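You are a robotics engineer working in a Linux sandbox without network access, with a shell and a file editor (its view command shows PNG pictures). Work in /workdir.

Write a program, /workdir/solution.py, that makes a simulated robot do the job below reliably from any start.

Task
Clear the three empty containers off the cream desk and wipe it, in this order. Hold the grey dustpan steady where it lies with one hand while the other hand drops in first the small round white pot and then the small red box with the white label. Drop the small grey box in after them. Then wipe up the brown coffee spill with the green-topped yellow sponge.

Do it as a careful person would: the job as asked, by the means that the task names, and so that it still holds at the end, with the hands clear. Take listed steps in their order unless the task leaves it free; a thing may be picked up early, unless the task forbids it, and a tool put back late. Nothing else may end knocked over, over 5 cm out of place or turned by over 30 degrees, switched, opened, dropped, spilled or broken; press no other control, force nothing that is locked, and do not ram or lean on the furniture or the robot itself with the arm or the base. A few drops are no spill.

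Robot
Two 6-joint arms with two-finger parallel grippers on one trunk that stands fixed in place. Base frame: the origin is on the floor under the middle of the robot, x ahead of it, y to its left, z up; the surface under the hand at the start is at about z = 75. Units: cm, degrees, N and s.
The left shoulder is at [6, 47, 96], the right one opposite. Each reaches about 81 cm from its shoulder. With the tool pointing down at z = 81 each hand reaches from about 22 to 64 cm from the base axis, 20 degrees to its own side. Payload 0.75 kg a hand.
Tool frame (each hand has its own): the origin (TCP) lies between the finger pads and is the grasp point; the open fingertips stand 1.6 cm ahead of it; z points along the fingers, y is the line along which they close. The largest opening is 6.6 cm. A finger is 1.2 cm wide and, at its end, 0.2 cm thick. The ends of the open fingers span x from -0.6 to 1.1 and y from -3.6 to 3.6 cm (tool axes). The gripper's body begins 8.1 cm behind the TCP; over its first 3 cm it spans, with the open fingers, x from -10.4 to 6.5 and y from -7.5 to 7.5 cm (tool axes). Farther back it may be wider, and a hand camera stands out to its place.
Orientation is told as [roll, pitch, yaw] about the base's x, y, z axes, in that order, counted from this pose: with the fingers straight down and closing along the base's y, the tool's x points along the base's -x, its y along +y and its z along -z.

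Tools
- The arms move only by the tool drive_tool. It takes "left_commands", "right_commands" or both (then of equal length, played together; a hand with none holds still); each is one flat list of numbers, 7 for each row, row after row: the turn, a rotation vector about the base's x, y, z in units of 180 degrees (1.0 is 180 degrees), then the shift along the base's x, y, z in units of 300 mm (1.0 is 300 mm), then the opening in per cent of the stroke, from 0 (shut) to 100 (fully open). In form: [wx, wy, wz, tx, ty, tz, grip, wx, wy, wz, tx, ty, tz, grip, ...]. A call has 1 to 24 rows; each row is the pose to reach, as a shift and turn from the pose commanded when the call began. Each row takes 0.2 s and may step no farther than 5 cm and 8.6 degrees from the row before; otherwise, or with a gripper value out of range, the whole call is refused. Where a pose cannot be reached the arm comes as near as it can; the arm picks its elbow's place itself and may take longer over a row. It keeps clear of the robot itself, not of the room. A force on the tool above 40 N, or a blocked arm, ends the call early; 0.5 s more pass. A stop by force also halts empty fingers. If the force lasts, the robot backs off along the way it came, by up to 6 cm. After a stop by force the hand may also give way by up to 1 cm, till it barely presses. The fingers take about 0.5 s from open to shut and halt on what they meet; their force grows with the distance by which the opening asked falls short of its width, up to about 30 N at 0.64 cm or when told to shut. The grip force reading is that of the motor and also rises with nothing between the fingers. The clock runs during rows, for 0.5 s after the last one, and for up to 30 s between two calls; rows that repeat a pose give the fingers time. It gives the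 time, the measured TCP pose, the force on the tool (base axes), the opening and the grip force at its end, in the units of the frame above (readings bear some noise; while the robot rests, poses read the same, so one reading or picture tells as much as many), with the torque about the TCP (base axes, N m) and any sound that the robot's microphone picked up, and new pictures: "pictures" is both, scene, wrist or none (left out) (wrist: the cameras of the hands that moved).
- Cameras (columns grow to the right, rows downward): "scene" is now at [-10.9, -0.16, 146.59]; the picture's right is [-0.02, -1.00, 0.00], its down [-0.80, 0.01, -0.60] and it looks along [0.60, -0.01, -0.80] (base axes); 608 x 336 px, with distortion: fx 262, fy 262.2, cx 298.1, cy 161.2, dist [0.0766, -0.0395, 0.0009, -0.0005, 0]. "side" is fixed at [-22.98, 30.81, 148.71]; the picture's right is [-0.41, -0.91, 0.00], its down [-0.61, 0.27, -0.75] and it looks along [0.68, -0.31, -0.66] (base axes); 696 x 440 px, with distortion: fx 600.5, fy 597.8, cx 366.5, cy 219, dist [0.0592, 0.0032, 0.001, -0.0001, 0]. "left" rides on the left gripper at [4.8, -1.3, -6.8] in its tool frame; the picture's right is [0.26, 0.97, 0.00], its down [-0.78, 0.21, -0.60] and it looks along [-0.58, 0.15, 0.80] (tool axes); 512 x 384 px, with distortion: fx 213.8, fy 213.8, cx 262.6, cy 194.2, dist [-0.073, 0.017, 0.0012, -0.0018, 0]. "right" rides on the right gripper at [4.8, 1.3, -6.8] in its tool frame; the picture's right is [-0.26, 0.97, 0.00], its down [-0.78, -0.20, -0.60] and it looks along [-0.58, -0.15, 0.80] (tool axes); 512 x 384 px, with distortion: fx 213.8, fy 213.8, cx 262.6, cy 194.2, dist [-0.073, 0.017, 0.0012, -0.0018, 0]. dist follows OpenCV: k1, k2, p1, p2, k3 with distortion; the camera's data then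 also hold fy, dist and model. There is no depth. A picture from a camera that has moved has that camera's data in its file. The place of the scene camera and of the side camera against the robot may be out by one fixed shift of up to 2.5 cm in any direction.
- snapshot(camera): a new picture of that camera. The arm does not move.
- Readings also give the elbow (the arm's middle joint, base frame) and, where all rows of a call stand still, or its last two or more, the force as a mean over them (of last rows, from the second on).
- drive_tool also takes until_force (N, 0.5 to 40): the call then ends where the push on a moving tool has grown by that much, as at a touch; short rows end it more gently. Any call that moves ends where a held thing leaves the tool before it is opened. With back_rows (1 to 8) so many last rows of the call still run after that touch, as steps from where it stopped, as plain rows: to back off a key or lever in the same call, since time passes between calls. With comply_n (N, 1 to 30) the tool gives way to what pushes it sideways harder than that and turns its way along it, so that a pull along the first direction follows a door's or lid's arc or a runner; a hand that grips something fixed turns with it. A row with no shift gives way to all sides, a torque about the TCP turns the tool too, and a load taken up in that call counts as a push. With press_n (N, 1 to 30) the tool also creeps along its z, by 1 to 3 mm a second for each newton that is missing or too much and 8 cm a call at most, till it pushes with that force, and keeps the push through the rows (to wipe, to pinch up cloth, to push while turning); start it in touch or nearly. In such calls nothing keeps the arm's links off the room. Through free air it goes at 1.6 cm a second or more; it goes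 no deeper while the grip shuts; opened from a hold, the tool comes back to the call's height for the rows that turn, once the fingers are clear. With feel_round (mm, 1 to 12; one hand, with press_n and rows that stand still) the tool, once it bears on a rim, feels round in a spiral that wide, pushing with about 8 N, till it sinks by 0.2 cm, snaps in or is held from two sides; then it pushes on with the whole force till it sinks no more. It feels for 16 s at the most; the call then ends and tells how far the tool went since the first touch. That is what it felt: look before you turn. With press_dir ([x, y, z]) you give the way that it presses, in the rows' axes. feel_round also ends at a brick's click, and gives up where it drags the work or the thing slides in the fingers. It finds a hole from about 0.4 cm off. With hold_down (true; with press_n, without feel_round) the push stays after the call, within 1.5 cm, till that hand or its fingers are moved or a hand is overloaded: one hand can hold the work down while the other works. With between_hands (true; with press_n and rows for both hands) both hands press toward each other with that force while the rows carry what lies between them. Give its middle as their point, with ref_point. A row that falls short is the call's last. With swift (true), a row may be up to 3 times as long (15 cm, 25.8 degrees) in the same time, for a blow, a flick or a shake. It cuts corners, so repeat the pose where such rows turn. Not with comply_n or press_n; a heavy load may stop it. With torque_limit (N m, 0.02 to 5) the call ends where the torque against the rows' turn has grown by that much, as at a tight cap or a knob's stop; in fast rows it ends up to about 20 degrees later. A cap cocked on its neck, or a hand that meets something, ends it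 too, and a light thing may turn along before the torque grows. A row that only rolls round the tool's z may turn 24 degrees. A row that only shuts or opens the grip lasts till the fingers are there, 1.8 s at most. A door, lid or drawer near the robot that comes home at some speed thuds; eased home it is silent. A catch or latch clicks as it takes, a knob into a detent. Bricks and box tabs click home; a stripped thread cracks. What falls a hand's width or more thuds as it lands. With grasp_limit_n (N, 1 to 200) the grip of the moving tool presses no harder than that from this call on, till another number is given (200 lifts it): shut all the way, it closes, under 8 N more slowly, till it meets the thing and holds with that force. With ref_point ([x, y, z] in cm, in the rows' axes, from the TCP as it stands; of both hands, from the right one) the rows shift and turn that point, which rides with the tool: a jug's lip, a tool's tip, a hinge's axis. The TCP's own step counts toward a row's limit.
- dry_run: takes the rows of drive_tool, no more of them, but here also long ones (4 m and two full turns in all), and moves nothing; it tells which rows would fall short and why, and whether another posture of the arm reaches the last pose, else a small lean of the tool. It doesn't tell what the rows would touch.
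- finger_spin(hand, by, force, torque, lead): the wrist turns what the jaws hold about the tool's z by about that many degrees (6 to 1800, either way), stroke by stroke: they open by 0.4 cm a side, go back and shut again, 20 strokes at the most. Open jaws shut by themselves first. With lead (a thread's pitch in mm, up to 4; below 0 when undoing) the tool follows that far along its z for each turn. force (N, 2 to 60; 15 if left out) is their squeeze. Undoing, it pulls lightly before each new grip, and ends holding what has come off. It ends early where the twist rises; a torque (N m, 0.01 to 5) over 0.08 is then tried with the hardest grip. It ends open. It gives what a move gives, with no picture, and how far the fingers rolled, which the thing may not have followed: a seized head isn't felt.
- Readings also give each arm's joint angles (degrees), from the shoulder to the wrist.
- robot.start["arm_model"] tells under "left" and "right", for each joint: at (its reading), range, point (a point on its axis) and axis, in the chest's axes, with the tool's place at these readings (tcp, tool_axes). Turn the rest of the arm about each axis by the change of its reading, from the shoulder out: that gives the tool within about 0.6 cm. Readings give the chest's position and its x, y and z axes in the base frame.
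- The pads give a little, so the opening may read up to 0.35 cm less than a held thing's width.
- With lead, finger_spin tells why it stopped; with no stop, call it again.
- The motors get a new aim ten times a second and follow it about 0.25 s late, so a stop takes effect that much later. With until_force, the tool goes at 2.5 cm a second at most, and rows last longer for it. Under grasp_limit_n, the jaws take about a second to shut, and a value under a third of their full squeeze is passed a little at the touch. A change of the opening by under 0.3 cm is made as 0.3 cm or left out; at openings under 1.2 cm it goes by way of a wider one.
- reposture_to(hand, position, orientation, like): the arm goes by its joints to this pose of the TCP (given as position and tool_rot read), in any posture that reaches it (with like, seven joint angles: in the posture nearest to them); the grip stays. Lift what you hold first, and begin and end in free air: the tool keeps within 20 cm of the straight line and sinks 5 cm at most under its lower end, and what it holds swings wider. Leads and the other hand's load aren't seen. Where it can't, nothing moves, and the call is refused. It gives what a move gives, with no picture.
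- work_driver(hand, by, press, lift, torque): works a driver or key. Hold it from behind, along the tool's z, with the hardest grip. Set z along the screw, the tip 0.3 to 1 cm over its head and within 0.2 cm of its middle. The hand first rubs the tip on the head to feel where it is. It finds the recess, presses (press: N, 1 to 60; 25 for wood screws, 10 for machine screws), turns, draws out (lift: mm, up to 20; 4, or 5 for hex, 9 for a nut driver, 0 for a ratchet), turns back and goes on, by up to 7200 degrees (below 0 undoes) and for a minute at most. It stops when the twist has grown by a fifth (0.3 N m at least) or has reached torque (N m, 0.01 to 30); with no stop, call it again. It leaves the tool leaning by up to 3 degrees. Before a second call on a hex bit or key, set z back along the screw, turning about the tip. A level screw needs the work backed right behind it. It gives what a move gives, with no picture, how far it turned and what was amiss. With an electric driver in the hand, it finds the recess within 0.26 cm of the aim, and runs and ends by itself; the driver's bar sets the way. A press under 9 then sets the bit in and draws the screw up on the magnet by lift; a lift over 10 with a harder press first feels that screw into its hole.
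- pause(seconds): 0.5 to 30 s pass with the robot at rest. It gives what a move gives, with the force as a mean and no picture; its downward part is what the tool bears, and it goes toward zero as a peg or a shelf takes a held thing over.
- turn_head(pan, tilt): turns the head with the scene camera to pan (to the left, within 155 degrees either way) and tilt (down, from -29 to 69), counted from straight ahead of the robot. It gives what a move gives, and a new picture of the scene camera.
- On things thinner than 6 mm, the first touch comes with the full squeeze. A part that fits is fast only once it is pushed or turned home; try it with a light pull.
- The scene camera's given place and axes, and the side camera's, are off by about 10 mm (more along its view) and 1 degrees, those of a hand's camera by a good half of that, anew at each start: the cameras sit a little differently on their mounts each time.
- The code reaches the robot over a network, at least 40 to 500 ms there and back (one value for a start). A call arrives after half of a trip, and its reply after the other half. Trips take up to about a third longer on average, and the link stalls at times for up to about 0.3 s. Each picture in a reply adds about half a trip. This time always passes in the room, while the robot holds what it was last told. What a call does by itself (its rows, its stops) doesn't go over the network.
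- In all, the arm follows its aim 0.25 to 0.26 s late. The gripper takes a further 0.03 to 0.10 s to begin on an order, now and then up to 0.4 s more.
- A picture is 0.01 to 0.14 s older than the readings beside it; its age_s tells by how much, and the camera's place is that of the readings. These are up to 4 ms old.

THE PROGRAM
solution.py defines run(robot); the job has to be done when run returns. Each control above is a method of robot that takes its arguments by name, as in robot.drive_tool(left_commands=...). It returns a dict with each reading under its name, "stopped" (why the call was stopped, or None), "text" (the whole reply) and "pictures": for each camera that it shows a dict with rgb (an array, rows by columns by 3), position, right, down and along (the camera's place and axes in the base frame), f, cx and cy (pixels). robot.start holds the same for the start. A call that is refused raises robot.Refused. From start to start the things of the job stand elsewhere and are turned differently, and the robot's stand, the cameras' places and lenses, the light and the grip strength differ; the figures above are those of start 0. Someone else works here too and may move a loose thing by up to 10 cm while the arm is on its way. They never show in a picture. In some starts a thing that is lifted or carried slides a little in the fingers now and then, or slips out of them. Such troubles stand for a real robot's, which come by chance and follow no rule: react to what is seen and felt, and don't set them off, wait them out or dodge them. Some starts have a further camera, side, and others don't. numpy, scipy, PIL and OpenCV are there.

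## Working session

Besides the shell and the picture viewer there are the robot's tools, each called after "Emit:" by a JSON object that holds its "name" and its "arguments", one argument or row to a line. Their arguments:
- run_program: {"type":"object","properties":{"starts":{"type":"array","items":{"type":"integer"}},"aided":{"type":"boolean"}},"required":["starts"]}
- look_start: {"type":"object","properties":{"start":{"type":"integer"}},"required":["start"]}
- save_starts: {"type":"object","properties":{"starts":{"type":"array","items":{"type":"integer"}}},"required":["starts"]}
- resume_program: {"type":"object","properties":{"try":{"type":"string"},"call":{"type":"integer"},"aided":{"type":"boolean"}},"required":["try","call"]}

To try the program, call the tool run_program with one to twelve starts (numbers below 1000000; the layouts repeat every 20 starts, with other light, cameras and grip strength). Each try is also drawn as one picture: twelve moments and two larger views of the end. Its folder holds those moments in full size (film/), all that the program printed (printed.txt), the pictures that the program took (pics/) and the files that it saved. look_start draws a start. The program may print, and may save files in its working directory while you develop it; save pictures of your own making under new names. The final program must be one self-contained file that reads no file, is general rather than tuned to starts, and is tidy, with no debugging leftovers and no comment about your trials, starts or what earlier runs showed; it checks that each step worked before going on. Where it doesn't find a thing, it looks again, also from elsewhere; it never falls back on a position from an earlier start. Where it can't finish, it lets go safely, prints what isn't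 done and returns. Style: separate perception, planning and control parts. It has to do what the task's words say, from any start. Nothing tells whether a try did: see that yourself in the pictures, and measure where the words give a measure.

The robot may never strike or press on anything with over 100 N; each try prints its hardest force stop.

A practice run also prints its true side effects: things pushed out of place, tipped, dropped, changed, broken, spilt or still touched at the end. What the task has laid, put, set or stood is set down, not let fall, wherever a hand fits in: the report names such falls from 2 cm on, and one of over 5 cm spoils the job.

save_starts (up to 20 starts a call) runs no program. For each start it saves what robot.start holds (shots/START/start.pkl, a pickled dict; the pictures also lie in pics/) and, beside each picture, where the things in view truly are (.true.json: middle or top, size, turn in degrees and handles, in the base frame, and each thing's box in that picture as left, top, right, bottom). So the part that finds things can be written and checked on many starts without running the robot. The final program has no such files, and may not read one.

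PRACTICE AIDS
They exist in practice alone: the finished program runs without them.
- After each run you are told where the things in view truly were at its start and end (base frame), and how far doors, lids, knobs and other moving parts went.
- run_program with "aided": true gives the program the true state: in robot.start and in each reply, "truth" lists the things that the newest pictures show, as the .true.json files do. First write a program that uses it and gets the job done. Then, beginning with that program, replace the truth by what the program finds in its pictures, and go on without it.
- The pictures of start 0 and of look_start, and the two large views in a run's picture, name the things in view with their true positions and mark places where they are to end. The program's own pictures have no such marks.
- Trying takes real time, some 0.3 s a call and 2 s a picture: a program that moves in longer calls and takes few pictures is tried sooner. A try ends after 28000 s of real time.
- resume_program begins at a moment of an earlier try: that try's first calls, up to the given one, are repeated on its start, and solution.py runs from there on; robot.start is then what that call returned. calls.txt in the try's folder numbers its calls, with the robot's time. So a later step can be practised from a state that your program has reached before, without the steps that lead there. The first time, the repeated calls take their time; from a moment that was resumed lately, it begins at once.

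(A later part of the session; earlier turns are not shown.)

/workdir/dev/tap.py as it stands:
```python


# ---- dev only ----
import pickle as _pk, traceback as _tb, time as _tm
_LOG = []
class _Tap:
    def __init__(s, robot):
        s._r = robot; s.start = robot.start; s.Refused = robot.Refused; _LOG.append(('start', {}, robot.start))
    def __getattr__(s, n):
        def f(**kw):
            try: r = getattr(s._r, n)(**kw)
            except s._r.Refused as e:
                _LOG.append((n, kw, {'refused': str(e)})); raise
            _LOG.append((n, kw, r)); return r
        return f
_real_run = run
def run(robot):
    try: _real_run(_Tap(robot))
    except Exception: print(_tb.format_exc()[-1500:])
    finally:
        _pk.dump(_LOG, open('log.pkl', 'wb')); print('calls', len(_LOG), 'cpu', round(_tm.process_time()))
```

```bash
cd /workdir && cat src/2_calib.py src/3_world.py
```

```text
# ---- Where the cameras and the hands truly are -----------------------------------------

FINGERTIP = np.array([[0.76, 3.34, TIP_AHEAD], [-0.26, 3.32, TIP_AHEAD]])
FINGER_EDGES = np.array([[0.19, 0.48, -1.0], [-0.33, 0.08, -1.0]])


def finger_outlines(opening):
    """For each finger, four points of the tool frame: up one edge, across the tip, down the other."""
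    tip = FINGERTIP + [0, (opening - FULL_OPENING) / 2, 0]
    chain = np.array([tip[0] + 1.5 * FINGER_EDGES[0], tip[0], tip[1], tip[1] + 1.5 * FINGER_EDGES[1]])
    return chain, chain * [1, -1, 1]


def hide_fingers(view, mount, opening):
    for chain in finger_outlines(opening):
        pixels = view.project(chain, mount)
        edges = np.array([unit(pixels[0] - pixels[1]), unit(pixels[3] - pixels[2])])
        view.hide_pixels(np.vstack([pixels, pixels[[0, 3]] + 700 * edges]), 4)


def fit_mount(views):
    """A hand camera's place in the tool frame, from the open fingertips' outline in its pictures."""
    view = views[0]
    told = view.tool.inverse() @ view.told
    brightest = np.max([v.brightness for v in views], axis=0)
    points, normals = [], []
    for chain in finger_outlines(FULL_OPENING):
        pixels = view.project(chain, told)
        for k in range(3):
            across = unit((pixels[k + 1] - pixels[k])[::-1] * [1, -1])
            points.append(chain[k] + np.linspace(0.15, 0.85, 12)[:, None] * (chain[k + 1] - chain[k]))
            normals += [across * np.sign(across @ (pixels[k] - pixels.mean(axis=0)))] * 12
    points, normals = np.vstack(points), np.array(normals)
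    sideways, forward = np.arange(-1.7, 1.71, 0.085), np.arange(-1.5, 1.51, 0.3)
    shifts = np.array(list(itertools.product(sideways, sideways, forward))) @ told.R.T
    pixels, logs = view.project(points - shifts[:, None], told), np.log(brightest + 0.03)
    contrast = (sample(logs, pixels + 3 * normals) - sample(logs, pixels - 3 * normals)).clip(-1, 1)
    shift = shifts[contrast.mean(axis=1).argmax()]
    for reach in (4, 3, 2):
        pixels = view.project(points - shift, told)
        offsets, steepness = edge_offsets(-brightest, pixels, normals, reach)
        found = pixels + offsets[:, None] * normals
        weights = ramp(steepness / np.percentile(steepness, 70), 0.1, 0.6)
        shift = least_squares(lambda s: weights * ((view.project(points - s, told) - found) * normals).sum(1),
                              shift, loss="cauchy").x
    return told.shifted(shift)


def agreeing(sightings):
    """For each thing, the sightings that agree on its turn, as decided by the clearest ones."""
    def alike(a, b):
        return a.name == b.name and a.turned_like(b.pose).angle_to(b.pose) < 25

    def support(sighting):
        return sum(s.score * s.coverage * s.view.scale_at(s.pose.p) for s in sightings if alike(s, sighting))

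    leaders = {s.name: s for s in sorted(sightings, key=support)}
    return [s for s in sightings if alike(s, leaders[s.name])]


class Calibration:
    """The errors of the told camera places and tool poses, found by making all views agree.

    A hand's error has a part that turns with the tool and a part that turns with the arm.
    """

    SCENE_DOUBT = np.r_[1.7, 1.7, 1.7, np.radians([1.0, 1.0, 1.0])]
    HAND_DOUBT = np.r_[0.3, 0.3, 0.4, np.radians([1.5, 1.5, 2.5]), 0.6, 0.6, 0.4, np.radians([2.0, 2.0, 1.0])]
    VIEW_DOUBT = np.r_[0.1, 0.1, 0.1, np.radians([0.3, 0.3, 0.3])]

    def __init__(self, shoulders):
        self.shoulders = shoulders
        self.doubts = {"scene": self.SCENE_DOUBT, "left": self.HAND_DOUBT, "right": self.HAND_DOUBT}
        self.errors = {source: 0 * doubt for source, doubt in self.doubts.items()}
        self.mounts = {}

    def true_tool(self, side, read, error=None):
        error = self.errors[side] if error is None else error
        arm = turn("z", heading(read.p - self.shoulders[side]))
        return Pose(read.p + read.R @ error[:3] + arm @ error[6:9],
                    Rotation.from_rotvec(read.R @ error[3:6] + arm @ error[9:]).as_matrix() @ read.R)

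    def as_read(self, side, tool):
        """What the motors read when the tool truly has this pose."""
        return self.true_tool(side, tool, -self.errors[side])

    def camera(self, view, error=None):
        error = self.errors[view.source] if error is None else error
        if view.source == "scene":
            return Pose(view.told.p + error[:3], view.told.R @ turn_by(error[3:]))
        mount = self.mounts.get(view.source, view.tool.inverse() @ view.told)
        return self.true_tool(view.source, view.tool, error) @ mount

    def adjust(self, sightings):
        """Fit all errors to the sightings, leaving out those that disagree; returns the things' poses."""
        sightings = list(sightings)
        while True:
            poses, misfits = self._solve(sightings)
            if max(misfits) < 0.35:
                return poses
            del sightings[int(np.argmax(misfits))]

    def _solve(self, sightings):
        starts = {s.name: s.pose for s in reversed(sightings)}
        views = {id(s.view.told): s.view for s in sightings}
        doubts = {**self.doubts, **{key: self.VIEW_DOUBT for key in views},
                  **{name: np.array([20.0, 20.0, 1.0]) for name in starts}}
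        ends = np.cumsum([len(d) for d in doubts.values()])

        def unpack(x):
            values = {key: part * doubts[key] for key, part in zip(doubts, np.split(x, ends))}
            cameras = {key: self.camera(view, values[view.source]) @ Pose.small(values[key])
                       for key, view in views.items()}
            poses = {name: Pose.flat(*start.p[:2] + values[name][:2], start.yaw + np.degrees(values[name][2]))
                     for name, start in starts.items()}
            return values, cameras, poses

        def gaps(sighting, cameras, poses):
            points, normals, found, _ = sighting.edges
            pose, period = poses[sighting.name], sighting.shape.period
            twist = wrap(pose.yaw - sighting.pose.yaw, period) if period else 0.0
            pose = Pose.flat(*pose.p[:2], sighting.pose.yaw + twist)
            pixels = sighting.view.project(pose.outward(points), cameras[id(sighting.view.told)])
            return ((pixels - found) * normals).sum(axis=1)

        def residuals(x):
            _, cameras, poses = unpack(x)
            rows = [x]
            for s in sightings:
                blur = np.hypot(0.5, 0.06 * s.view.scale_at(s.pose.p))
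                gap = gaps(s, cameras, poses) / blur
                rows.append(gap / (1 + (gap / 2) ** 2) ** 0.25 * np.sqrt(s.edges[3] * 12 / len(gap)))
            return np.concatenate(rows)

        values, cameras, poses = unpack(least_squares(residuals, np.zeros(ends[-1]), max_nfev=25, ftol=1e-4).x)
        self.errors = {source: values[source] for source in self.errors}
        misfits = [np.average(abs(gaps(s, cameras, poses)), weights=s.edges[3] + 1e-6)
                   / s.view.scale_at(s.pose.p) for s in sightings]
        return poses, misfits


# ---- What is where ---------------------------------------------------------------------

BOTTLE_AREA = ((4, 0), (28, 20))        # the strip of the next table that lies beside the desk


class World:
    """The things as last seen, the spill, and the desk's corner that places the furniture."""

    SEARCH_ORDER = (PAN, BOTTLE, RED_BOX, SPONGE, GREY_BOX, POT)

    def __init__(self):
        self.things = {}
        self.unseen = set(self.SEARCH_ORDER)    # never found yet, or gone from the known place
        self.tumbled = set()                    # may rest on another side than at first
        self.cleared = set()                    # lying in the dustpan
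        self.corner = None
        self.spill = None                       # its points as first seen
        self.stain = None                       # what is left of it

    def area(self, near=(-1.5, -48), far=(43, 1)):
        """A rectangle measured from the desk's corner; by default, the desk's free part."""
        return self.corner + near, self.corner + far

    def place(self, sighting):
        last = self.things.get(sighting.name, sighting)
        self.things[sighting.name] = replace(sighting, pose=sighting.turned_like(last.pose))
        self.unseen.discard(sighting.name)
        for name in self.cleared if sighting.name == PAN else ():
            self.things[name].pose = sighting.pose @ last.pose.inverse() @ self.things[name].pose

    def is_in_pan(self, thing):
        x, y, _ = self.things[PAN].pose.inward(thing.pose.p)
        return PAN_BACK < x < PAN_FLOOR_END - 1.5 and abs(y) < PAN_HALF_WIDTH

    def masked(self, view, *spared):
        """The view with all known things hidden but these."""
        view = view.copy()
        for name, thing in self.things.items():
            if name not in spared and name not in self.unseen:
                thing.hide_in(view)
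        return view

    def search(self, view, name, around=None, reach=0.0):
        """Look for a thing all over the desk, or within `reach` of a point."""
        doubt = 0.01 if view.source == "scene" else 0.4
        if around is not None:
            low, high = around[:2] - reach, around[:2] + reach
        elif name == PAN:
            low, high = self.area((-5, -70), (40, -15))
        else:
            low, high = self.area(*BOTTLE_AREA) if name == BOTTLE else self.area()
        hint = self.things[name].pose if around is not None else None
        if name == PAN:
            return find_pan(view, low, high, doubt, hint)
        if name == BOTTLE:
            return find_bottle(view, low, high)
        shapes = SHAPES[name] if name in self.tumbled else SHAPES[name][:1]
        return find_small(view, name, shapes, low, high, DESK_Z, doubt, hint)

    def search_pan(self, view, name):
        """Look for a container on the dustpan's floor, first where it came down."""
        pan, view = self.things[PAN].pose, self.masked(view, name, PAN)
        for middle, reach in ((self.things[name].pose.p[:2], 4), (pan.outward([4.0, 0.0, 0.0])[:2], 15)):
            found = find_in_pan(view, name, pan, middle - reach, middle + reach)
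            if found and self.is_in_pan(found):
                return found
        return None

    def lose(self, name, point):
        """Note that a thing has left the fingers over a point, to come to rest anyhow."""
        if name != PAN:
            self.things[name] = replace(self.things[name], pose=Pose.flat(*point[:2], 0.0))
            self.tumbled.add(name)
        self.unseen.add(name)

    def find_unseen(self, view):
        """Search a view for whatever is missing."""
        for name in sorted(self.unseen, key=self.SEARCH_ORDER.index):
            found = name in CONTAINERS and name in self.tumbled and self.search_pan(view, name)
            if found:
                self.cleared.add(name)
            masked = self.masked(view, name)
            if not found and name in self.things and name != BOTTLE:
                found = self.search(masked, name, self.things[name].pose.p, 13)
            found = found or self.search(masked, name)
            if found:
                self.place(found)
        if self.spill is None:
            self.spill = self.stain = find_spill(self.masked(view), *self.area((1, -45), (43, -1)))

    def update(self, view):
        self.notice_moves(view)
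        self.find_unseen(view)

    def update_spill(self, view):
        """Note what is left of the spill; false if the view doesn't show its place."""
        self.update(view)
        if self.spill is None:
            return False
        view = self.masked(view)
        if view.shows(view.project(self.spill)).mean() < 0.9:
            return False
        middle = self.spill.mean(axis=0)[:2]
        self.stain = find_spill(view, middle - 9, middle + 9, least_area=0.5)
        return True

    def close_up(self, view, name, expected):
        """A thing's pose, free in height, in a view from close by; None if it isn't where it is expected."""
        thing, view = self.things[name], self.masked(view, name)
        low, high = expected.p[:2] - 3, expected.p[:2] + 3
        found = find_small(view, name, (thing.shape,), low, high, expected.p[2], 0.5, expected)
        if found is None and thing.shape is SHAPES[POT][0]:     # its sides can take on the desk's colour
            top = replace(thing.shape, parts=(POT_TOP,))
            found = find_small(view, name, (top,), low, high, expected.p[2], 0.2, expected)
        if found is None:
            return None
        pose = found.turned_like(expected)
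        moved = np.linalg.norm((pose.p - thing.pose.p)[:2]) > 2.5 or pose.angle_to(thing.pose) > 12
        return None if moved else pose

    def notice_moves(self, view, *names):
        """Follow up each thing, or each of these, whose known place shows empty in a view."""
        doubt = 0.01 if view.source == "scene" else 0.5
        for name in names or self.SEARCH_ORDER:
            if name in self.unseen or name in self.cleared or name == BOTTLE:
                continue
            thing = self.things[name]
            if view.camera.inward(thing.middle)[2] < 6:
                continue
            masked = self.masked(view, name, *(self.cleared if name == PAN else ()))
            again = sight(masked, name, thing.shape, thing.pose, (0.9, 0.6, 0.4, 0.2), doubt)
            if again.coverage < (0.3 if name == PAN and view.source == "scene" else 0.6):
                continue
            if again.score < 0.35 or np.linalg.norm((again.pose.p - thing.pose.p)[:2]) > 1.5:
                self.unseen.add(name)
                found = self.search(masked, name, thing.pose.p, 13)
                if found:
                    self.place(found)

    def sightings_near_known_places(self, view, reach):
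        """All things that a view shows close to where they are known to be, for calibration."""
        view, sightings = view.copy(), []
        for name in self.SEARCH_ORDER:
            if name in self.unseen or name == BOTTLE:
                continue
            thing = self.things[name]
            if not view.shows(view.project(thing.middle[None]), -40).any():
                continue
            low, high = thing.pose.p[:2] - reach, thing.pose.p[:2] + reach
            doubt = 0.01 if view.source == "scene" else 0.3 * reach
            found = (find_pan(view, low, high, doubt, thing.pose) if name == PAN
                     else find_small(view, name, (thing.shape,), low, high, DESK_Z, doubt))
            if found:
                found.hide_in(view)
                sightings.append(found)
        return sightings
```

```bash
cd /workdir && cat build.sh; wc -l src/*.py; cat src/0_head.py
```

```text
#!/bin/sh
cd /workdir
cat src/*.py > solution.py
[ "$1" = final ] || cat dev/tap.py >> solution.py
python -m py_compile solution.py && python -m pyflakes solution.py 2>/dev/null
   125 src/0_head.py
   562 src/1_percept.py
   140 src/2_calib.py
   158 src/3_world.py
   520 src/4_plan.py
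   170 src/5_control.py
   404 src/6_job.py
  2079 total
"""Clear three containers into a dustpan that the other hand holds, then wipe up a spill.

Parts: geometry, perception, planning, control, and the job itself.
Units are cm and degrees, in the robot's base frame unless a name says otherwise.
"""
import copy
import itertools
import re
from dataclasses import dataclass, field, replace

import cv2
import numpy as np
from scipy.ndimage import map_coordinates
from scipy.optimize import least_squares
from scipy.spatial.distance import cdist
from scipy.spatial.transform import Rotation

# ======================================================================================
# Geometry
# ======================================================================================

DESK_Z = 75.0
UP = np.array([0.0, 0.0, 1.0])
FINGERS_DOWN = np.diag([-1.0, 1.0, -1.0])
FULL_OPENING = 6.6
TIP_AHEAD = 1.6                         # fingertips ahead of the TCP


def turn(axis, degrees):
    """Rotation matrix (or a stack of them) about the x, y or z axis."""
    return Rotation.from_euler(axis, degrees, degrees=True).as_matrix()


def turn_by(vector):
    """Rotation matrix of a rotation vector in radians."""
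    return cv2.Rodrigues(np.asarray(vector, float))[0]


def turn_between(start, end):
    """Rotation vector in radians that takes one orientation to another."""
    return Rotation.from_matrix(end @ start.T).as_rotvec()


def rotated(R, vectors):
    return (R @ np.asarray(vectors)[..., None])[..., 0]


def columns(*values):
    """Numbers, or arrays of them, as the parts of vectors."""
    return np.stack(np.broadcast_arrays(*values), axis=-1).astype(float)


def wrap(degrees, period=360.0):
    return (degrees + period / 2) % period - period / 2


def unit(vector):
    return vector / (np.linalg.norm(vector, axis=-1, keepdims=True) + 1e-9)


def heading(vector):
    return np.degrees(np.arctan2(vector[..., 1], vector[..., 0]))


def tool_axes(yaw, tilt=0.0, lean=0.0):
    """Fingers down, tipped towards the heading `yaw` by `tilt` and to its left by `lean`."""
    return turn("ZYX", columns(yaw, -tilt, lean)) @ FINGERS_DOWN


@dataclass(frozen=True)
class Pose:
    """A frame, or a stack of frames: the origin, and the axes as the columns of a matrix."""
    p: np.ndarray
    R: np.ndarray

    @staticmethod
    def flat(x, y, yaw, z=DESK_Z):
        return Pose(np.array([x, y, z], float), turn_by([0.0, 0.0, np.radians(yaw)]))

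    @staticmethod
    def small(vector):
        """A correction: a shift (3 numbers) and a rotation vector (3 numbers)."""
        return Pose(np.asarray(vector[:3], float), turn_by(vector[3:]))

    @staticmethod
    def stack(poses):
        """Poses, or equally long stacks of them, side by side along a new last axis."""
        return Pose(np.stack([pose.p for pose in poses], axis=-2), np.stack([pose.R for pose in poses], axis=-3))

    def __getitem__(self, index):
        return Pose(self.p[index], self.R[index])

    def __len__(self):
        return len(self.p)

    def __matmul__(self, other):
        return Pose(self.p + rotated(self.R, other.p), self.R @ other.R)

    def inverse(self):
        back = np.swapaxes(self.R, -1, -2)
        return Pose(-rotated(back, self.p), back)

    def outward(self, points):
        """Points of this frame in the base frame; a stack gives all of them for each frame."""
        origin = self.p if self.p.ndim == 1 else self.p[..., None, :]
        return np.asarray(points) @ np.swapaxes(self.R, -1, -2) + origin

    def inward(self, points):
        """Points of the base frame in this frame."""
        return (np.asarray(points) - self.p) @ self.R

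    def shifted(self, shift):
        return Pose(self.p + shift, self.R)

    def towards(self, other, share):
        """The pose that lies this share of the way to another."""
        return Pose(self.p + share * (other.p - self.p), turn_by(share * turn_between(self.R, other.R)) @ self.R)

    def angle_to(self, other):
        return np.degrees(np.linalg.norm(turn_between(self.R, other.R)))

    @property
    def yaw(self):
        return heading(self.R[..., 0])
```

```bash
cd /workdir && cat src/1_percept.py
```

```text
# ======================================================================================
# Perception
# ======================================================================================

def ramp(value, low, high):
    """0 at `low`, 1 at `high`, and level beyond them."""
    return np.clip((value - low) / (high - low), 0.0, 1.0)


def sample(image, pixels):
    return map_coordinates(image, [pixels[..., 1], pixels[..., 0]], order=1, mode="nearest")


class View:
    """A picture, its camera, and its colours measured against the cream desk top."""

    def __init__(self, picture, source="scene", tool=None):
        self.source, self.tool = source, tool
        axes = np.array([picture["right"], picture["down"], picture["along"]], float).T
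        self.told = Pose(np.array(picture["position"], float), Rotation.from_matrix(axes).as_matrix())
        self.camera = self.told
        self.focal = np.array([picture["f"], picture.get("fy", picture["f"])])
        self.centre = np.array([picture["cx"], picture["cy"]])
        self.lens = np.array(picture.get("dist", np.zeros(5)), float)
        rgb = cv2.GaussianBlur(picture["rgb"].astype(np.float32), (0, 0), 0.7)
        self.size = np.array(rgb.shape[1::-1])
        desk = self._desk_colour(rgb)
        self.relative = rgb / desk
        self.brightness = self.relative.mean(axis=2)
        logs = np.log((rgb + 6) / (desk + 6))
        self.light = logs[..., :2].mean(axis=2)
        self.redness = logs[..., 0] - logs[..., 1]
        self.blueness = logs[..., 2] - logs[..., 1]
        self.hidden = np.zeros(self.light.shape, np.float32)

    @staticmethod
    def _desk_colour(rgb):
        pixels = rgb[::3, ::3].reshape(-1, 3)
        red, green, blue = np.log(pixels + 4).T
        bright = pixels[:, 1] > 0.65 * np.percentile(pixels[:, 1], 97)
        cream = bright & (red - green > -0.02) & (blue - green < -0.3)
        return np.median(pixels[cream if cream.sum() > 50 else bright], axis=0)

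    def project(self, points, camera=None):
        local = (camera or self.camera).inward(points)
        depth = np.maximum(local[..., 2], 0.5)
        x, y = local[..., 0] / depth, local[..., 1] / depth
        k1, k2, p1, p2, k3 = self.lens
        r2 = np.minimum(x * x + y * y, 2.2)
        radial = 1 + r2 * (k1 + r2 * (k2 + r2 * k3))
        bent = np.stack([x * radial + 2 * p1 * x * y + p2 * (r2 + 2 * x * x),
                         y * radial + 2 * p2 * x * y + p1 * (r2 + 2 * y * y)], axis=-1)
        return bent * self.focal + self.centre

    def on_plane(self, pixels, z):
        """Where the rays through these pixels meet the level plane at height z."""
        ideal = (np.asarray(pixels, float).reshape(-1, 1, 2) - self.centre) / self.focal
        flat = cv2.undistortPoints(ideal, np.eye(3), self.lens)[:, 0]
        rays = np.c_[flat, np.ones(len(flat))] @ self.camera.R.T
        return self.camera.p + rays * ((z - self.camera.p[2]) / np.minimum(rays[:, 2:], -0.05))

    def scale_at(self, point):
        """Pixels per cm at a point."""
        return self.focal[0] / max(self.camera.inward(point)[2], 3.0)

    def frames(self, pixels, border=2):
        return ((pixels >= border) & (pixels < self.size - 1 - border)).all(axis=-1)

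    def shows(self, pixels, border=2):
        return self.frames(pixels, border) & (sample(self.hidden, pixels) < 0.3)

    def hide_pixels(self, pixels, margin=1):
        """Leave the convex hull of these pixels out of all later searches."""
        hull = cv2.convexHull(np.clip(pixels, -2000, 2000).round().astype(np.int32))
        cv2.fillConvexPoly(self.hidden, hull, 1.0)
        cv2.polylines(self.hidden, [hull], True, 1.0, max(1, 2 * int(margin)))

    def hide(self, points, margin=1):
        if self.camera.inward(points)[:, 2].max() > 3:
            self.hide_pixels(self.project(points), margin)

    def show_only(self, points):
        """Leave out all but the convex hull of these points."""
        before, self.hidden = self.hidden, np.zeros_like(self.hidden)
        self.hide(points, 0)
        self.hidden = np.maximum(before, 1 - self.hidden)

    def hide_spheres(self, centres, radii):
        ahead = self.camera.inward(centres)[:, 2] > radii + 1
        for centre, radius in zip(centres[ahead], radii[ahead]):
            self.hide(centre + radius * np.vstack([np.eye(3), -np.eye(3), 0.6 * block(2, 2, 1, -1)]))

    def copy(self):
        """The same view, with a mask of its own."""
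        twin = copy.copy(self)
        twin.hidden = self.hidden.copy()
        return twin


class TopView:
    """A view redrawn as seen from above on a level plane; rows run along x, columns along y."""

    def __init__(self, view, low, high, z, cell):
        self.low, self.cell = np.asarray(low, float), cell
        xs, ys = np.meshgrid(*(np.arange(a, b, cell) for a, b in zip(low, high)), indexing="ij")
        self.points = np.stack([xs, ys, np.full_like(xs, z)], axis=-1)
        self.pixels = view.project(self.points).astype(np.float32)
        self.seen = view.shows(self.pixels) & (view.camera.inward(self.points)[..., 2] > 2)

    def of(self, image):
        return cv2.remap(np.asarray(image, np.float32), self.pixels, None, cv2.INTER_LINEAR) * self.seen

    def blur(self, image, cm):
        return cv2.GaussianBlur(np.asarray(image, np.float32), (0, 0), cm / self.cell)

    def peaks(self, image, count, least):
        tops = (image >= cv2.dilate(image, np.ones((7, 7), np.uint8))) & (image > least)
        return np.argwhere(tops)[np.argsort(-image[tops])[:count]]


# ---- What the things look like ---------------------------------------------------------

def like_desk(light, red, blue):
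    return ramp(light, -0.95, -0.7) * ramp(abs(red - 0.02), 0.24, 0.16) * ramp(abs(blue), 0.35, 0.2)


def like_red(light, red, blue):
    return ramp(red, 0.2, 0.55) * ramp(blue, -0.45, -0.2)


def like_green(light, red, blue):
    return ramp(red, -0.15, -0.35) * ramp(light, -0.6, -0.9)


def like_grey(light, red, blue):
    return (ramp(blue, 0.03, 0.13) * ramp(light, -0.3, -0.5) * ramp(light, -1.6, -1.3)
            * ramp(abs(red), 0.3, 0.2))


def like_white(light, red, blue):
    return ramp(blue, 0.03, 0.13) * ramp(light, -0.8, -0.55) * ramp(abs(red), 0.28, 0.18)


def like_coffee(light, red, blue):
    return ramp(blue, -0.2, -0.5) * ramp(red, 0.1, 0.3)


def block(length, width, top, bottom=0.0, rounding=0.0):
    """Corners of an upright block, its vertical edges rounded if asked."""
    corners = []
    for quarter, (sx, sy) in enumerate([(1, 1), (-1, 1), (-1, -1), (1, -1)]):
        for angle in np.radians(90 * quarter + (np.linspace(0, 90, 4) if rounding else np.zeros(1))):
            x = sx * (length / 2 - rounding) + rounding * np.cos(angle)
            y = sy * (width / 2 - rounding) + rounding * np.sin(angle)
            corners += [[x, y, bottom], [x, y, top]]
    return np.array(corners)


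def rings(*profile):
    """Points on circles round the z axis, each given as (radius, height)."""
    angles = np.linspace(0, 2 * np.pi, 20, endpoint=False)
    return np.vstack([np.c_[r * np.cos(angles), r * np.sin(angles), np.full(20, z)] for r, z in profile])


def both_sides(*points):
    return np.array([[x, side * y, z] for x, y, z in points for side in (1, -1)], float)


@dataclass(frozen=True, eq=False)
class Shape:
    """One way a thing can rest on a level surface, in a frame with its origin on that surface."""
    size: tuple                         # length, width, height
    parts: tuple                        # convex pieces whose outline is fitted
    likeness: object                    # colour measures -> 0..1
    contrast: tuple                     # weights of red, green, blue that fall across the outline
    period: float = 180.0               # turn after which it looks the same; 0 if round
    colour_fill: float = 0.8            # share of the outline's inside that has that colour
    label: np.ndarray = None            # corners of a pale label on its top

    @property
    def body(self):
        """Convex pieces that hold the whole thing."""
        length, width, height = self.size
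        if len(self.parts) > 1:
            return self.parts
        return (block(*self.size) if self.period else rings((width / 2, 0), (width / 2, height)),)


def box_shapes(size, likeness, contrast, fill, label=None):
    """A box lying flat, then upside down, then standing on each of its edges."""
    a, b, c = size
    return tuple(Shape(s, (block(*s),), likeness, contrast, colour_fill=fill, label=mark)
                 for s, mark in (((a, b, c), label), ((a, b, c), None), ((a, c, b), None), ((b, c, a), None)))


POT_OUTLINE = rings((1.6, 0.1), (1.66, 0.4), (1.66, 3.65), (1.33, 5.0))
POT_LID = rings((1.5, 3.9), (1.33, 5.0))
POT_TOP = rings((1.33, 5.0))
GREY_LABEL = block(1.6, 2.6, 2.0, 2.0)
POT_ON_SIDE = (POT_OUTLINE - [0, 0, 2.5])[:, ::-1] + [0, 0, 1.7]
BOTTLE_OUTLINE = rings((3.75, 0.3), (3.75, 10.5), (1.6, 17.5))
WHITE_EDGE, GREY_EDGE = (-0.4, -0.4, 1.0), (-0.5, -0.5, 0.6)

PAN_BACK, PAN_LIP, PAN_FLOOR_END, PAN_HALF_WIDTH = -4.3, 17.15, 12.9, 12.25
PAN_WALL_HEIGHT, PAN_WALL_KINK, PAN_FLOOR = 4.7, 1.0, 0.3
PAN_BODY = both_sides((PAN_BACK, PAN_HALF_WIDTH, 0), (PAN_BACK, PAN_HALF_WIDTH, PAN_WALL_HEIGHT),
                      (PAN_WALL_KINK, PAN_HALF_WIDTH, PAN_WALL_HEIGHT), (PAN_LIP, PAN_HALF_WIDTH, 0.1))
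PAN_HANDLE = both_sides((-4.3, 1.1, 4.0), (-4.3, 0.6, 4.9), (-4.3, 0.6, 3.1), (-16.3, 1.05, 5.45),
                        (-16.3, 0.6, 6.3), (-16.3, 0.6, 4.6), (-17.15, 0.4, 5.5))


def handle_height(x):
    """Height of the middle of the dustpan's handle at this place along it."""
    return 4.0 - 0.12 * (x - PAN_BACK)


POT, RED_BOX, GREY_BOX = "white pot", "red box", "grey box"
SPONGE, PAN, BOTTLE = "sponge", "dustpan", "spray bottle"
CONTAINERS = (POT, RED_BOX, GREY_BOX)
SHAPES = {
    POT: (Shape((3.4, 3.4, 5.0), (POT_OUTLINE,), like_white, WHITE_EDGE, 0.0, 0.6),
          Shape((5.0, 3.4, 3.4), (POT_ON_SIDE,), like_white, WHITE_EDGE, 360.0, 0.6)),
    RED_BOX: box_shapes((7.0, 3.5, 1.8), like_red, (1.0, -1.0, -0.2), 0.5),
    GREY_BOX: box_shapes((5.0, 4.0, 2.0), like_grey, GREY_EDGE, 0.7, GREY_LABEL),
    SPONGE: (Shape((9.4, 6.4, 3.2), (block(9.4, 6.4, 3.2, 2.5, 0.8),), like_green, (-1.0, 0.3, 0.0)),),
    BOTTLE: (Shape((7.5, 7.5, 11.0), (BOTTLE_OUTLINE,), like_white, WHITE_EDGE, 0.0, 0.6),),
    PAN: (Shape((34.3, 24.5, 6.4), (PAN_BODY, PAN_HANDLE), like_grey, GREY_EDGE, 360.0),),
}


@dataclass
class Sighting:
    """A thing found in one view, with the edge points that place it."""
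    name: str
    shape: Shape
    pose: Pose
    view: View
    score: float = 0.0
    coverage: float = 0.0
    edges: tuple = field(default=(), repr=False)    # model points, normals, pixels, weights

    @property
    def middle(self):
        return self.pose.p + UP * self.shape.size[2] / 2

    def turned_like(self, other):
        """Of the poses that look alike, the one whose turn is nearest to another's."""
        twist = wrap(self.pose.yaw - other.yaw, self.shape.period) if self.shape.period else 0.0
        return Pose.flat(*self.pose.p[:2], other.yaw + twist, self.pose.p[2])

    def hide_in(self, view, margin=1):
        for part in self.shape.body:
            view.hide(self.pose.outward(part), margin)


# ---- Fitting outlines ------------------------------------------------------------------

@dataclass
class Outline:
    """Points along the part of an outline that lies within a picture."""
    points: np.ndarray                  # in the shape's frame
    pixels: np.ndarray
    normals: np.ndarray                 # in the picture, pointing outward
    middles: np.ndarray                 # of the part that each point belongs to
    share: float                        # of the whole outline


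def rims(parts, eye, count):
    """Evenly spaced points round convex parts as seen from a point above: rows of point, direction, middle."""
    def flat(points):
        rays = points - eye
        return (rays[:, 1::-1] / np.minimum(rays[:, 2:], -0.5)).astype(np.float32)

    hulls = [part[cv2.convexHull(flat(part), returnPoints=False)[:, 0]] for part in parts]
    sides = [np.roll(hull, -1, axis=0) - hull for hull in hulls]
    step, rows = np.linalg.norm(np.vstack(sides), axis=1).sum() / count, []
    for hull, side in zip(hulls, sides):
        ends = np.cumsum(np.linalg.norm(side, axis=1))
        along = np.arange(step / 2, ends[-1], step)
        index = np.searchsorted(ends, along)
        points = (hull + side)[index] - (ends[index] - along)[:, None] * unit(side[index])
        keep = np.ones(len(points), bool)
        for border in (flat(other) for other in hulls if other is not hull):
            outward = (np.roll(border, -1, axis=0) - border)[:, ::-1] * [1, -1]
            keep &= ((flat(points)[:, None] - border) * unit(outward)).sum(axis=2).max(axis=1) > 0.004
        rows.append(np.stack([points, unit(side[index]), 0 * points + hull.mean(axis=0)], axis=1)[keep])
    return np.vstack(rows)


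def outline(view, parts, pose, count=90):
    """The outline of convex parts in a view, its points spread evenly over the picture."""
    points, directions, middles = np.moveaxis(rims(parts, pose.inward(view.camera.p), 4 * count), 1, 0)
    pixels = view.project(pose.outward(points))
    steps = view.project(pose.outward(points + 0.01 * directions)) - pixels
    framed = view.frames(pixels) & (view.camera.inward(pose.outward(points))[:, 2] > 2)
    run = np.cumsum(np.linalg.norm(steps, axis=1) * framed)
    chosen = np.unique(np.searchsorted(run, (np.arange(count) + 0.5) / count * run[-1]))
    return Outline(points[chosen], pixels[chosen], unit(steps[chosen, ::-1] * [1, -1]), middles[chosen], framed.mean())


def label_outline(view, shape, pose):
    """The outline of a shape's label, with its normals pointing in; None if there is none to be made out."""
    if shape.label is None or view.scale_at(pose.p) < 6:
        return None
    label = outline(view, (shape.label,), pose, 36)
    return replace(label, normals=-label.normals)


def edge_offsets(image, pixels, normals, reach):
    """For each pixel: how far along its normal the image falls most steeply, and how steeply."""
    offsets = np.linspace(-reach - 1, reach + 1, int(4 * reach) + 5)
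    profile = sample(image, pixels[:, None] + offsets[:, None] * normals[:, None])
    fall = -np.gradient(profile, offsets, axis=1)
    best = (fall * np.exp(-0.5 * (offsets / reach) ** 2))[:, 1:-1].argmax(axis=1) + 1
    rows = np.arange(len(pixels))
    before, peak, after = (fall[rows, best + k] for k in (-1, 0, 1))
    nudge = np.clip(0.5 * (before - after) / np.minimum(before - 2 * peak + after, -1e-6), -1, 1)
    return offsets[best] + nudge * (offsets[1] - offsets[0]), np.maximum(peak, 0.0)


def moved(pose, change):
    """A resting pose after a shift (3 numbers) and a turn about the vertical (radians)."""
    return Pose(pose.p + change[:3], turn_by([0.0, 0.0, change[3]]) @ pose.R)


def find_edges(view, image, line, reach):
    """Offsets and steepness of the edges along an outline. Against a dark background it is brightness that falls."""
    behind = sample(view.light, line.pixels + (reach + 1) * line.normals)
    dark = behind < np.minimum(-1.1, sample(view.light, line.pixels - reach * line.normals) - 0.2)
    return np.where(dark, *(edge_offsets(i, line.pixels, line.normals, reach) for i in (view.brightness, image)))


def fit_outline(view, shape, pose, reaches, height_doubt=0.01):
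    """Pull a shape's outline onto the picture's edges, searching less far (cm) in each round."""
    image = view.relative @ np.array(shape.contrast, np.float32)
    level, edges = pose.p[2], ()
    for reach_cm in reaches:
        reach = max(reach_cm * view.scale_at(pose.p), 1.5)
        lines = list(filter(None, [outline(view, shape.parts, pose), label_outline(view, shape, pose)]))
        points, pixels, normals = (np.vstack(rows) for rows in zip(*((k.points, k.pixels, k.normals) for k in lines)))
        offsets, steepness = np.hstack([find_edges(view, image, line, reach) for line in lines])
        found = pixels + offsets[:, None] * normals
        usable = view.shows(pixels) & view.shows(found + 2 * normals) & view.shows(found - 2 * normals)
        if usable.sum() < 12:
            return pose, ()
        weights = usable * ramp(steepness / (np.percentile(steepness[usable], 70) + 1e-6), 0.1, 0.6)
        slopes = np.stack([((view.project(moved(pose, 0.01 * e).outward(points)) - pixels) * normals).sum(1)
                           for e in np.eye(4)], axis=1) / 0.01
        prior = np.diag([0.1, 0.1, (4 / height_doubt) ** 2, 1.0 if shape.period else 1e9])
        change = np.zeros(4)
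        for _ in range(4):
            trust = weights / (1 + ((offsets - slopes @ change) / max(0.4 * reach, 0.8)) ** 2)
            normal = slopes.T @ (slopes * trust[:, None]) + prior
            change = np.linalg.solve(normal, slopes.T @ (trust * offsets) + prior[2] * (level - pose.p[2]))
        pose = moved(pose, np.clip(change, [-2, -2, -1, -0.3], [2, 2, 1, 0.3]))
        edges = (points, normals, found, trust)
    return pose, edges


def judge(view, shape, pose):
    """How well the colours bear a pose out (0..1), and the share of its outline that is in view."""
    line, label = outline(view, shape.parts, pose), label_outline(view, shape, pose)
    gap = max(0.25 * view.scale_at(pose.p), 2.0)
    visible = view.shows(line.pixels + gap * line.normals) & view.shows(line.pixels - gap * line.normals)
    if visible.sum() < 12:
        return 0.0, 0.0
    pixels, normals = line.pixels[visible], line.normals[visible]

    def measures(spots):
        return [sample(image, spots) for image in (view.light, view.redness, view.blueness)]

    around = measures(pixels + (gap + 2) * 1.5 * normals)
    desk = like_desk(*around) > 0.5
    tint = np.median(around[2][desk]) if desk.sum() > 8 else 0.0

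    def likeness(spots):
        light, red, blue = measures(spots)
        return shape.likeness(light, red, blue - tint)

    def contrast(spots, steps):
        return np.clip(likeness(spots - steps) - likeness(spots + steps), 0, 1).mean()

    inner = view.project(pose.outward(np.vstack([(line.middles + share * (line.points - line.middles))[visible]
                                                 for share in (0.3, 0.55, 0.8)])))
    shown = view.shows(inner)
    fill = min(1.0, likeness(inner)[shown].sum() / max(shown.sum(), 10) / shape.colour_fill)
    marked = 1.0 if label is None else 0.75 + 0.35 * contrast(label.pixels, 0.7 * gap * label.normals)
    return float(np.sqrt(fill * contrast(pixels, gap * normals)) * marked), float(visible.mean() * line.share)


def sight(view, name, shape, pose, reaches, height_doubt=0.01):
    pose, edges = fit_outline(view, shape, pose, reaches, height_doubt)
    score, coverage = judge(view, shape, pose) if edges else (0.0, 0.0)
    return Sighting(name, shape, pose, view, score, coverage, edges)


def likeness_from_above(view, top, likeness):
    """A colour's map from above, with the desk's own slow change of tint taken out."""
    light, red, blue = (top.of(image) for image in (view.light, view.redness, view.blueness))
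    desk = like_desk(light, red, blue) * top.seen
    tint = top.blur(blue * desk, 4.0) / (top.blur(desk, 4.0) + 0.02)
    return likeness(light, red, blue - tint) * top.seen


def footprint_guesses(view, shape, low, high, level, count=5):
    """Poses where the shape's colour, seen from above, best fills its footprint and no more."""
    length, width, height = shape.size
    top = TopView(view, np.subtract(low, 7), np.add(high, 7), level + 0.75 * height, 0.3)
    colour = likeness_from_above(view, top, shape.likeness).astype(np.float32)
    grid = np.stack(np.meshgrid(*[np.arange(-22, 23) * top.cell] * 2, indexing="ij"), axis=-1)
    yaws = np.arange(0, 180, 15) if shape.period else np.zeros(1)
    matches = []
    for yaw in yaws:
        x, y = np.moveaxis(grid @ turn("z", yaw)[:2, :2], -1, 0)
        beyond = np.maximum(abs(x) - length / 2, abs(y) - width / 2) if shape.period else np.hypot(x, y) - width / 2
        inside, around = beyond < 0, (beyond > 0.3) & (beyond < 1.5)
        kernel = inside / inside.sum() / shape.colour_fill - 0.9 * around / around.sum()
        matches.append(cv2.filter2D(colour, -1, kernel.astype(np.float32)))
    spots = top.points[..., :2]
    best = np.max(matches, axis=0) * ((spots > np.subtract(low, 1)) & (spots < np.add(high, 1))).all(axis=-1)
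    for row, column in top.peaks(best, count, 0.15):
        yaw = yaws[np.argmax([m[row, column] for m in matches])]
        for extra in (0, 90, 180, 270)[:max(1, int(shape.period) // 90)]:
            yield Pose.flat(*top.points[row, column, :2], yaw + extra, level)


def find_small(view, name, shapes, low, high, level=DESK_Z, height_doubt=0.01, hint=None):
    """The best sighting of a small thing within a rectangle of the desk, or None. A hint is a likely pose."""
    def settle(shape, guess, *rough_reaches):
        guess = fit_outline(view, shape, guess, rough_reaches)[0]
        found = sight(view, name, shape, guess, (0.5, 0.4, 0.25, 0.15), height_doubt)
        inside = (found.pose.p[:2] > low).all() and (found.pose.p[:2] < high).all()
        found.score *= inside * (1.0 if shape is shapes[0] else 0.93) * ramp(found.coverage, 0.2, 0.7)
        return found

    sightings = []
    for shape in shapes:
        own = [settle(shape, guess, 1.0, 0.8, 0.6) for guess in footprint_guesses(view, shape, low, high, level)]
        if hint is not None:
            own += [settle(shape, hint), settle(shape, hint, 1.0, 0.7)]
        nearly = best_of(own, 0.25)
        if nearly and shape.period:
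            own += [settle(shape, Pose.flat(*nearly.pose.outward([x, y, 0])[:2], nearly.pose.yaw + yaw, level), 0.7)
                    for x, y, yaw in itertools.product((-0.6, 0.6), (-0.6, 0.6), (0, 90))]
        sightings += own
    return best_of(sightings)


def best_of(sightings, least=0.45):
    return max((found for found in sightings if found.score > least), key=lambda found: found.score, default=None)


def find_in_pan(view, name, pan, low, high):
    """A container on the dustpan's grey floor, or None. The pot shows by its lid, the grey box by its label."""
    view = view.copy()
    view.show_only(pan.outward(PAN_BODY))
    spots = columns(*np.meshgrid(np.arange(0, PAN_FLOOR_END), np.arange(-10, 11)), PAN_FLOOR).reshape(-1, 3)
    pixels = view.project(pan.outward(spots))
    if view.shows(pixels).sum() < 30:
        return None
    floor = np.median(sample(view.light, pixels[view.shows(pixels)]))

    def like_bright(light, red, blue):
        return ramp(light - floor, 0.25, 0.55) * ramp(abs(red), 0.3, 0.2)

    def bright(shape, **changes):
        return replace(shape, likeness=like_bright, contrast=(1.0, 1.0, 1.0), colour_fill=0.6, **changes)

    shapes = SHAPES[name]
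    if name == POT:
        marks = (bright(shapes[0], parts=(POT_LID,)), bright(shapes[1]))
    elif name == GREY_BOX:
        marks = (bright(shapes[0], parts=(GREY_LABEL,), label=None, size=np.ptp(GREY_LABEL, axis=0) + [0, 0, 2.4]),)
    else:
        marks = shapes
    found = find_small(view, name, marks, low, high, pan.p[2] + PAN_FLOOR)
    return found and replace(found, shape=shapes[marks.index(found.shape)])


def find_pan(view, low, high, height_doubt=0.01, hint=None):
    """The dustpan: a grey floor with a dark lip on one side and a handle on the other.

    Part of it looks much the same turned round, so without a hint most of it has to be in view.
    """
    cell, half = 0.6, 40
    top = TopView(view, np.subtract(low, half * cell), np.add(high, half * cell), DESK_Z + 2, cell)
    light, red, blue = (top.of(image) for image in (view.light, view.redness, view.blueness))
    maps = [m * top.seen for m in (like_grey(light, red, blue) * ramp(light, -1.35, -1.1),
                                   ramp(light, -1.0, -1.3), like_desk(light, red, blue))]
    grid = np.stack(np.meshgrid(*[np.arange(-half, half + 1) * cell] * 2, indexing="ij"), axis=-1)
    guesses = []
    for yaw in range(0, 360, 8) if hint is None else hint.yaw + np.arange(-64, 65, 8):
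        x, y = np.moveaxis(grid @ turn("z", yaw)[:2, :2], -1, 0)
        wide = abs(y) < PAN_HALF_WIDTH
        floor = wide & (x > PAN_BACK) & (x < PAN_FLOOR_END)
        lip = wide & (x > PAN_FLOOR_END) & (x < PAN_LIP)
        handle = (abs(y) < 1.5) & (x < PAN_BACK) & (x > -PAN_LIP)
        rim = (abs(y) < PAN_HALF_WIDTH + 4) & (x > PAN_BACK - 4) & (x < PAN_LIP + 4) & ~(floor | lip | handle)
        kernels = (floor / floor.sum() + 0.2 * handle / handle.sum() - 0.5 * rim / rim.sum(),
                   0.5 * lip / lip.sum(), 0.5 * rim / rim.sum() - floor / floor.sum())
        match = sum(cv2.matchTemplate(m.astype(np.float32), k.astype(np.float32), cv2.TM_CCORR)
                    for m, k in zip(maps, kernels))
        row, column = np.unravel_index(match.argmax(), match.shape)
        guesses.append((match.max(), *top.points[row + half, column + half, :2], yaw))
    peaks = [guess for before, guess, after in zip(np.roll(guesses, 1, 0), guesses, np.roll(guesses, -1, 0))
             if guess[0] >= max(before[0], after[0])]
    poses = [Pose.flat(*peak[1:]) for peak in sorted(peaks)[-4:]] + ([] if hint is None else [hint])
    sightings = [sight(view, PAN, SHAPES[PAN][0], pose, (2.5, 2.0, 1.2, 0.8, 0.5, 0.3), height_doubt) for pose in poses]
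    least_score, least_coverage = (0.55, 0.7) if hint is None else (0.45, 0.4)
    return best_of((found for found in sightings if found.coverage > least_coverage
                    and (found.pose.p[:2] > low).all() and (found.pose.p[:2] < high).all()), least_score)


def find_bottle(view, low, high):
    """The tall white bottle: where its upright silhouette holds the most white and has least round it."""
    spots = TopView(view, low, high, DESK_Z, 0.5).points.reshape(-1, 1, 3)
    across = unit(np.cross(UP, spots.mean(axis=(0, 1)) - view.camera.p))
    profile = ((3.75, 1.0), (3.75, 4.0), (3.75, 7.0), (3.75, 10.0), (2.8, 13.5), (1.7, 17.0))
    inside = [share * r * across + z * UP for r, z in profile for share in (-0.75, -0.25, 0.25, 0.75)]
    around = [sign * (r + 1.3) * across + z * UP for r, z in profile for sign in (-1, 1)]
    front = turn("z", np.arange(35, 146, 10)) @ across
    inside += list(3.75 * front + 1.2 * UP)
    around += list(4.7 * front)
    white = ramp(view.blueness, 0.05, 0.15) * ramp(view.light, -1.1, -0.8) * (1 - view.hidden)
    match = (sample(white, view.project(spots + inside)).mean(axis=1)
             - sample(white, view.project(spots + around)).mean(axis=1))
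    if match.max() < 0.25:
        return None
    return sight(view, BOTTLE, SHAPES[BOTTLE][0], Pose.flat(*spots[match.argmax(), 0, :2], 0), (0.8, 0.5, 0.3))


def find_desk_corner(view):
    """The desk's near left corner: a green table joins it on the left, the floor lies before it."""
    top = TopView(view, (8, -30), (72, 60), DESK_Z, 0.25)
    light, red, blue = (top.of(image) for image in (view.light, view.redness, view.blueness))
    cream = like_desk(light, red, blue) * top.seen
    green = ramp(red, -0.1, -0.2) * ramp(light, -1.1, -0.8) * top.seen
    cream = cream * (1 - green)
    step = np.repeat([1.0, -1.0], 8)
    column = np.correlate((cream - green).sum(axis=0), step, "same")[8:-8].argmax() + 8
    if green[:, column:column + 16].mean() < 0.1:
        return None
    row = np.correlate(cream[:, max(column - 80, 0):column].mean(axis=1), -step, "same")[8:-8].argmax() + 8
    return top.points[row, column, :2] - top.cell / 2


def coffee_from_above(view, low, high):
    top = TopView(view, low, high, DESK_Z, 0.25)
    return top, top.of(like_coffee(view.light, view.redness, view.blueness))


def find_spill(view, low, high, least_area=5.0):
    """Points of the largest coffee-coloured patch within a rectangle of the desk, or None."""
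    top, coffee = coffee_from_above(view, low, high)
    patches = cv2.morphologyEx((coffee > 0.4).astype(np.uint8), cv2.MORPH_OPEN, np.ones((5, 5), np.uint8))
    count, labels = cv2.connectedComponents(patches)
    if count < 2:
        return None
    points = top.points[labels == np.bincount(labels.ravel())[1:].argmax() + 1]
    return points if len(points) * top.cell ** 2 > least_area else None
```

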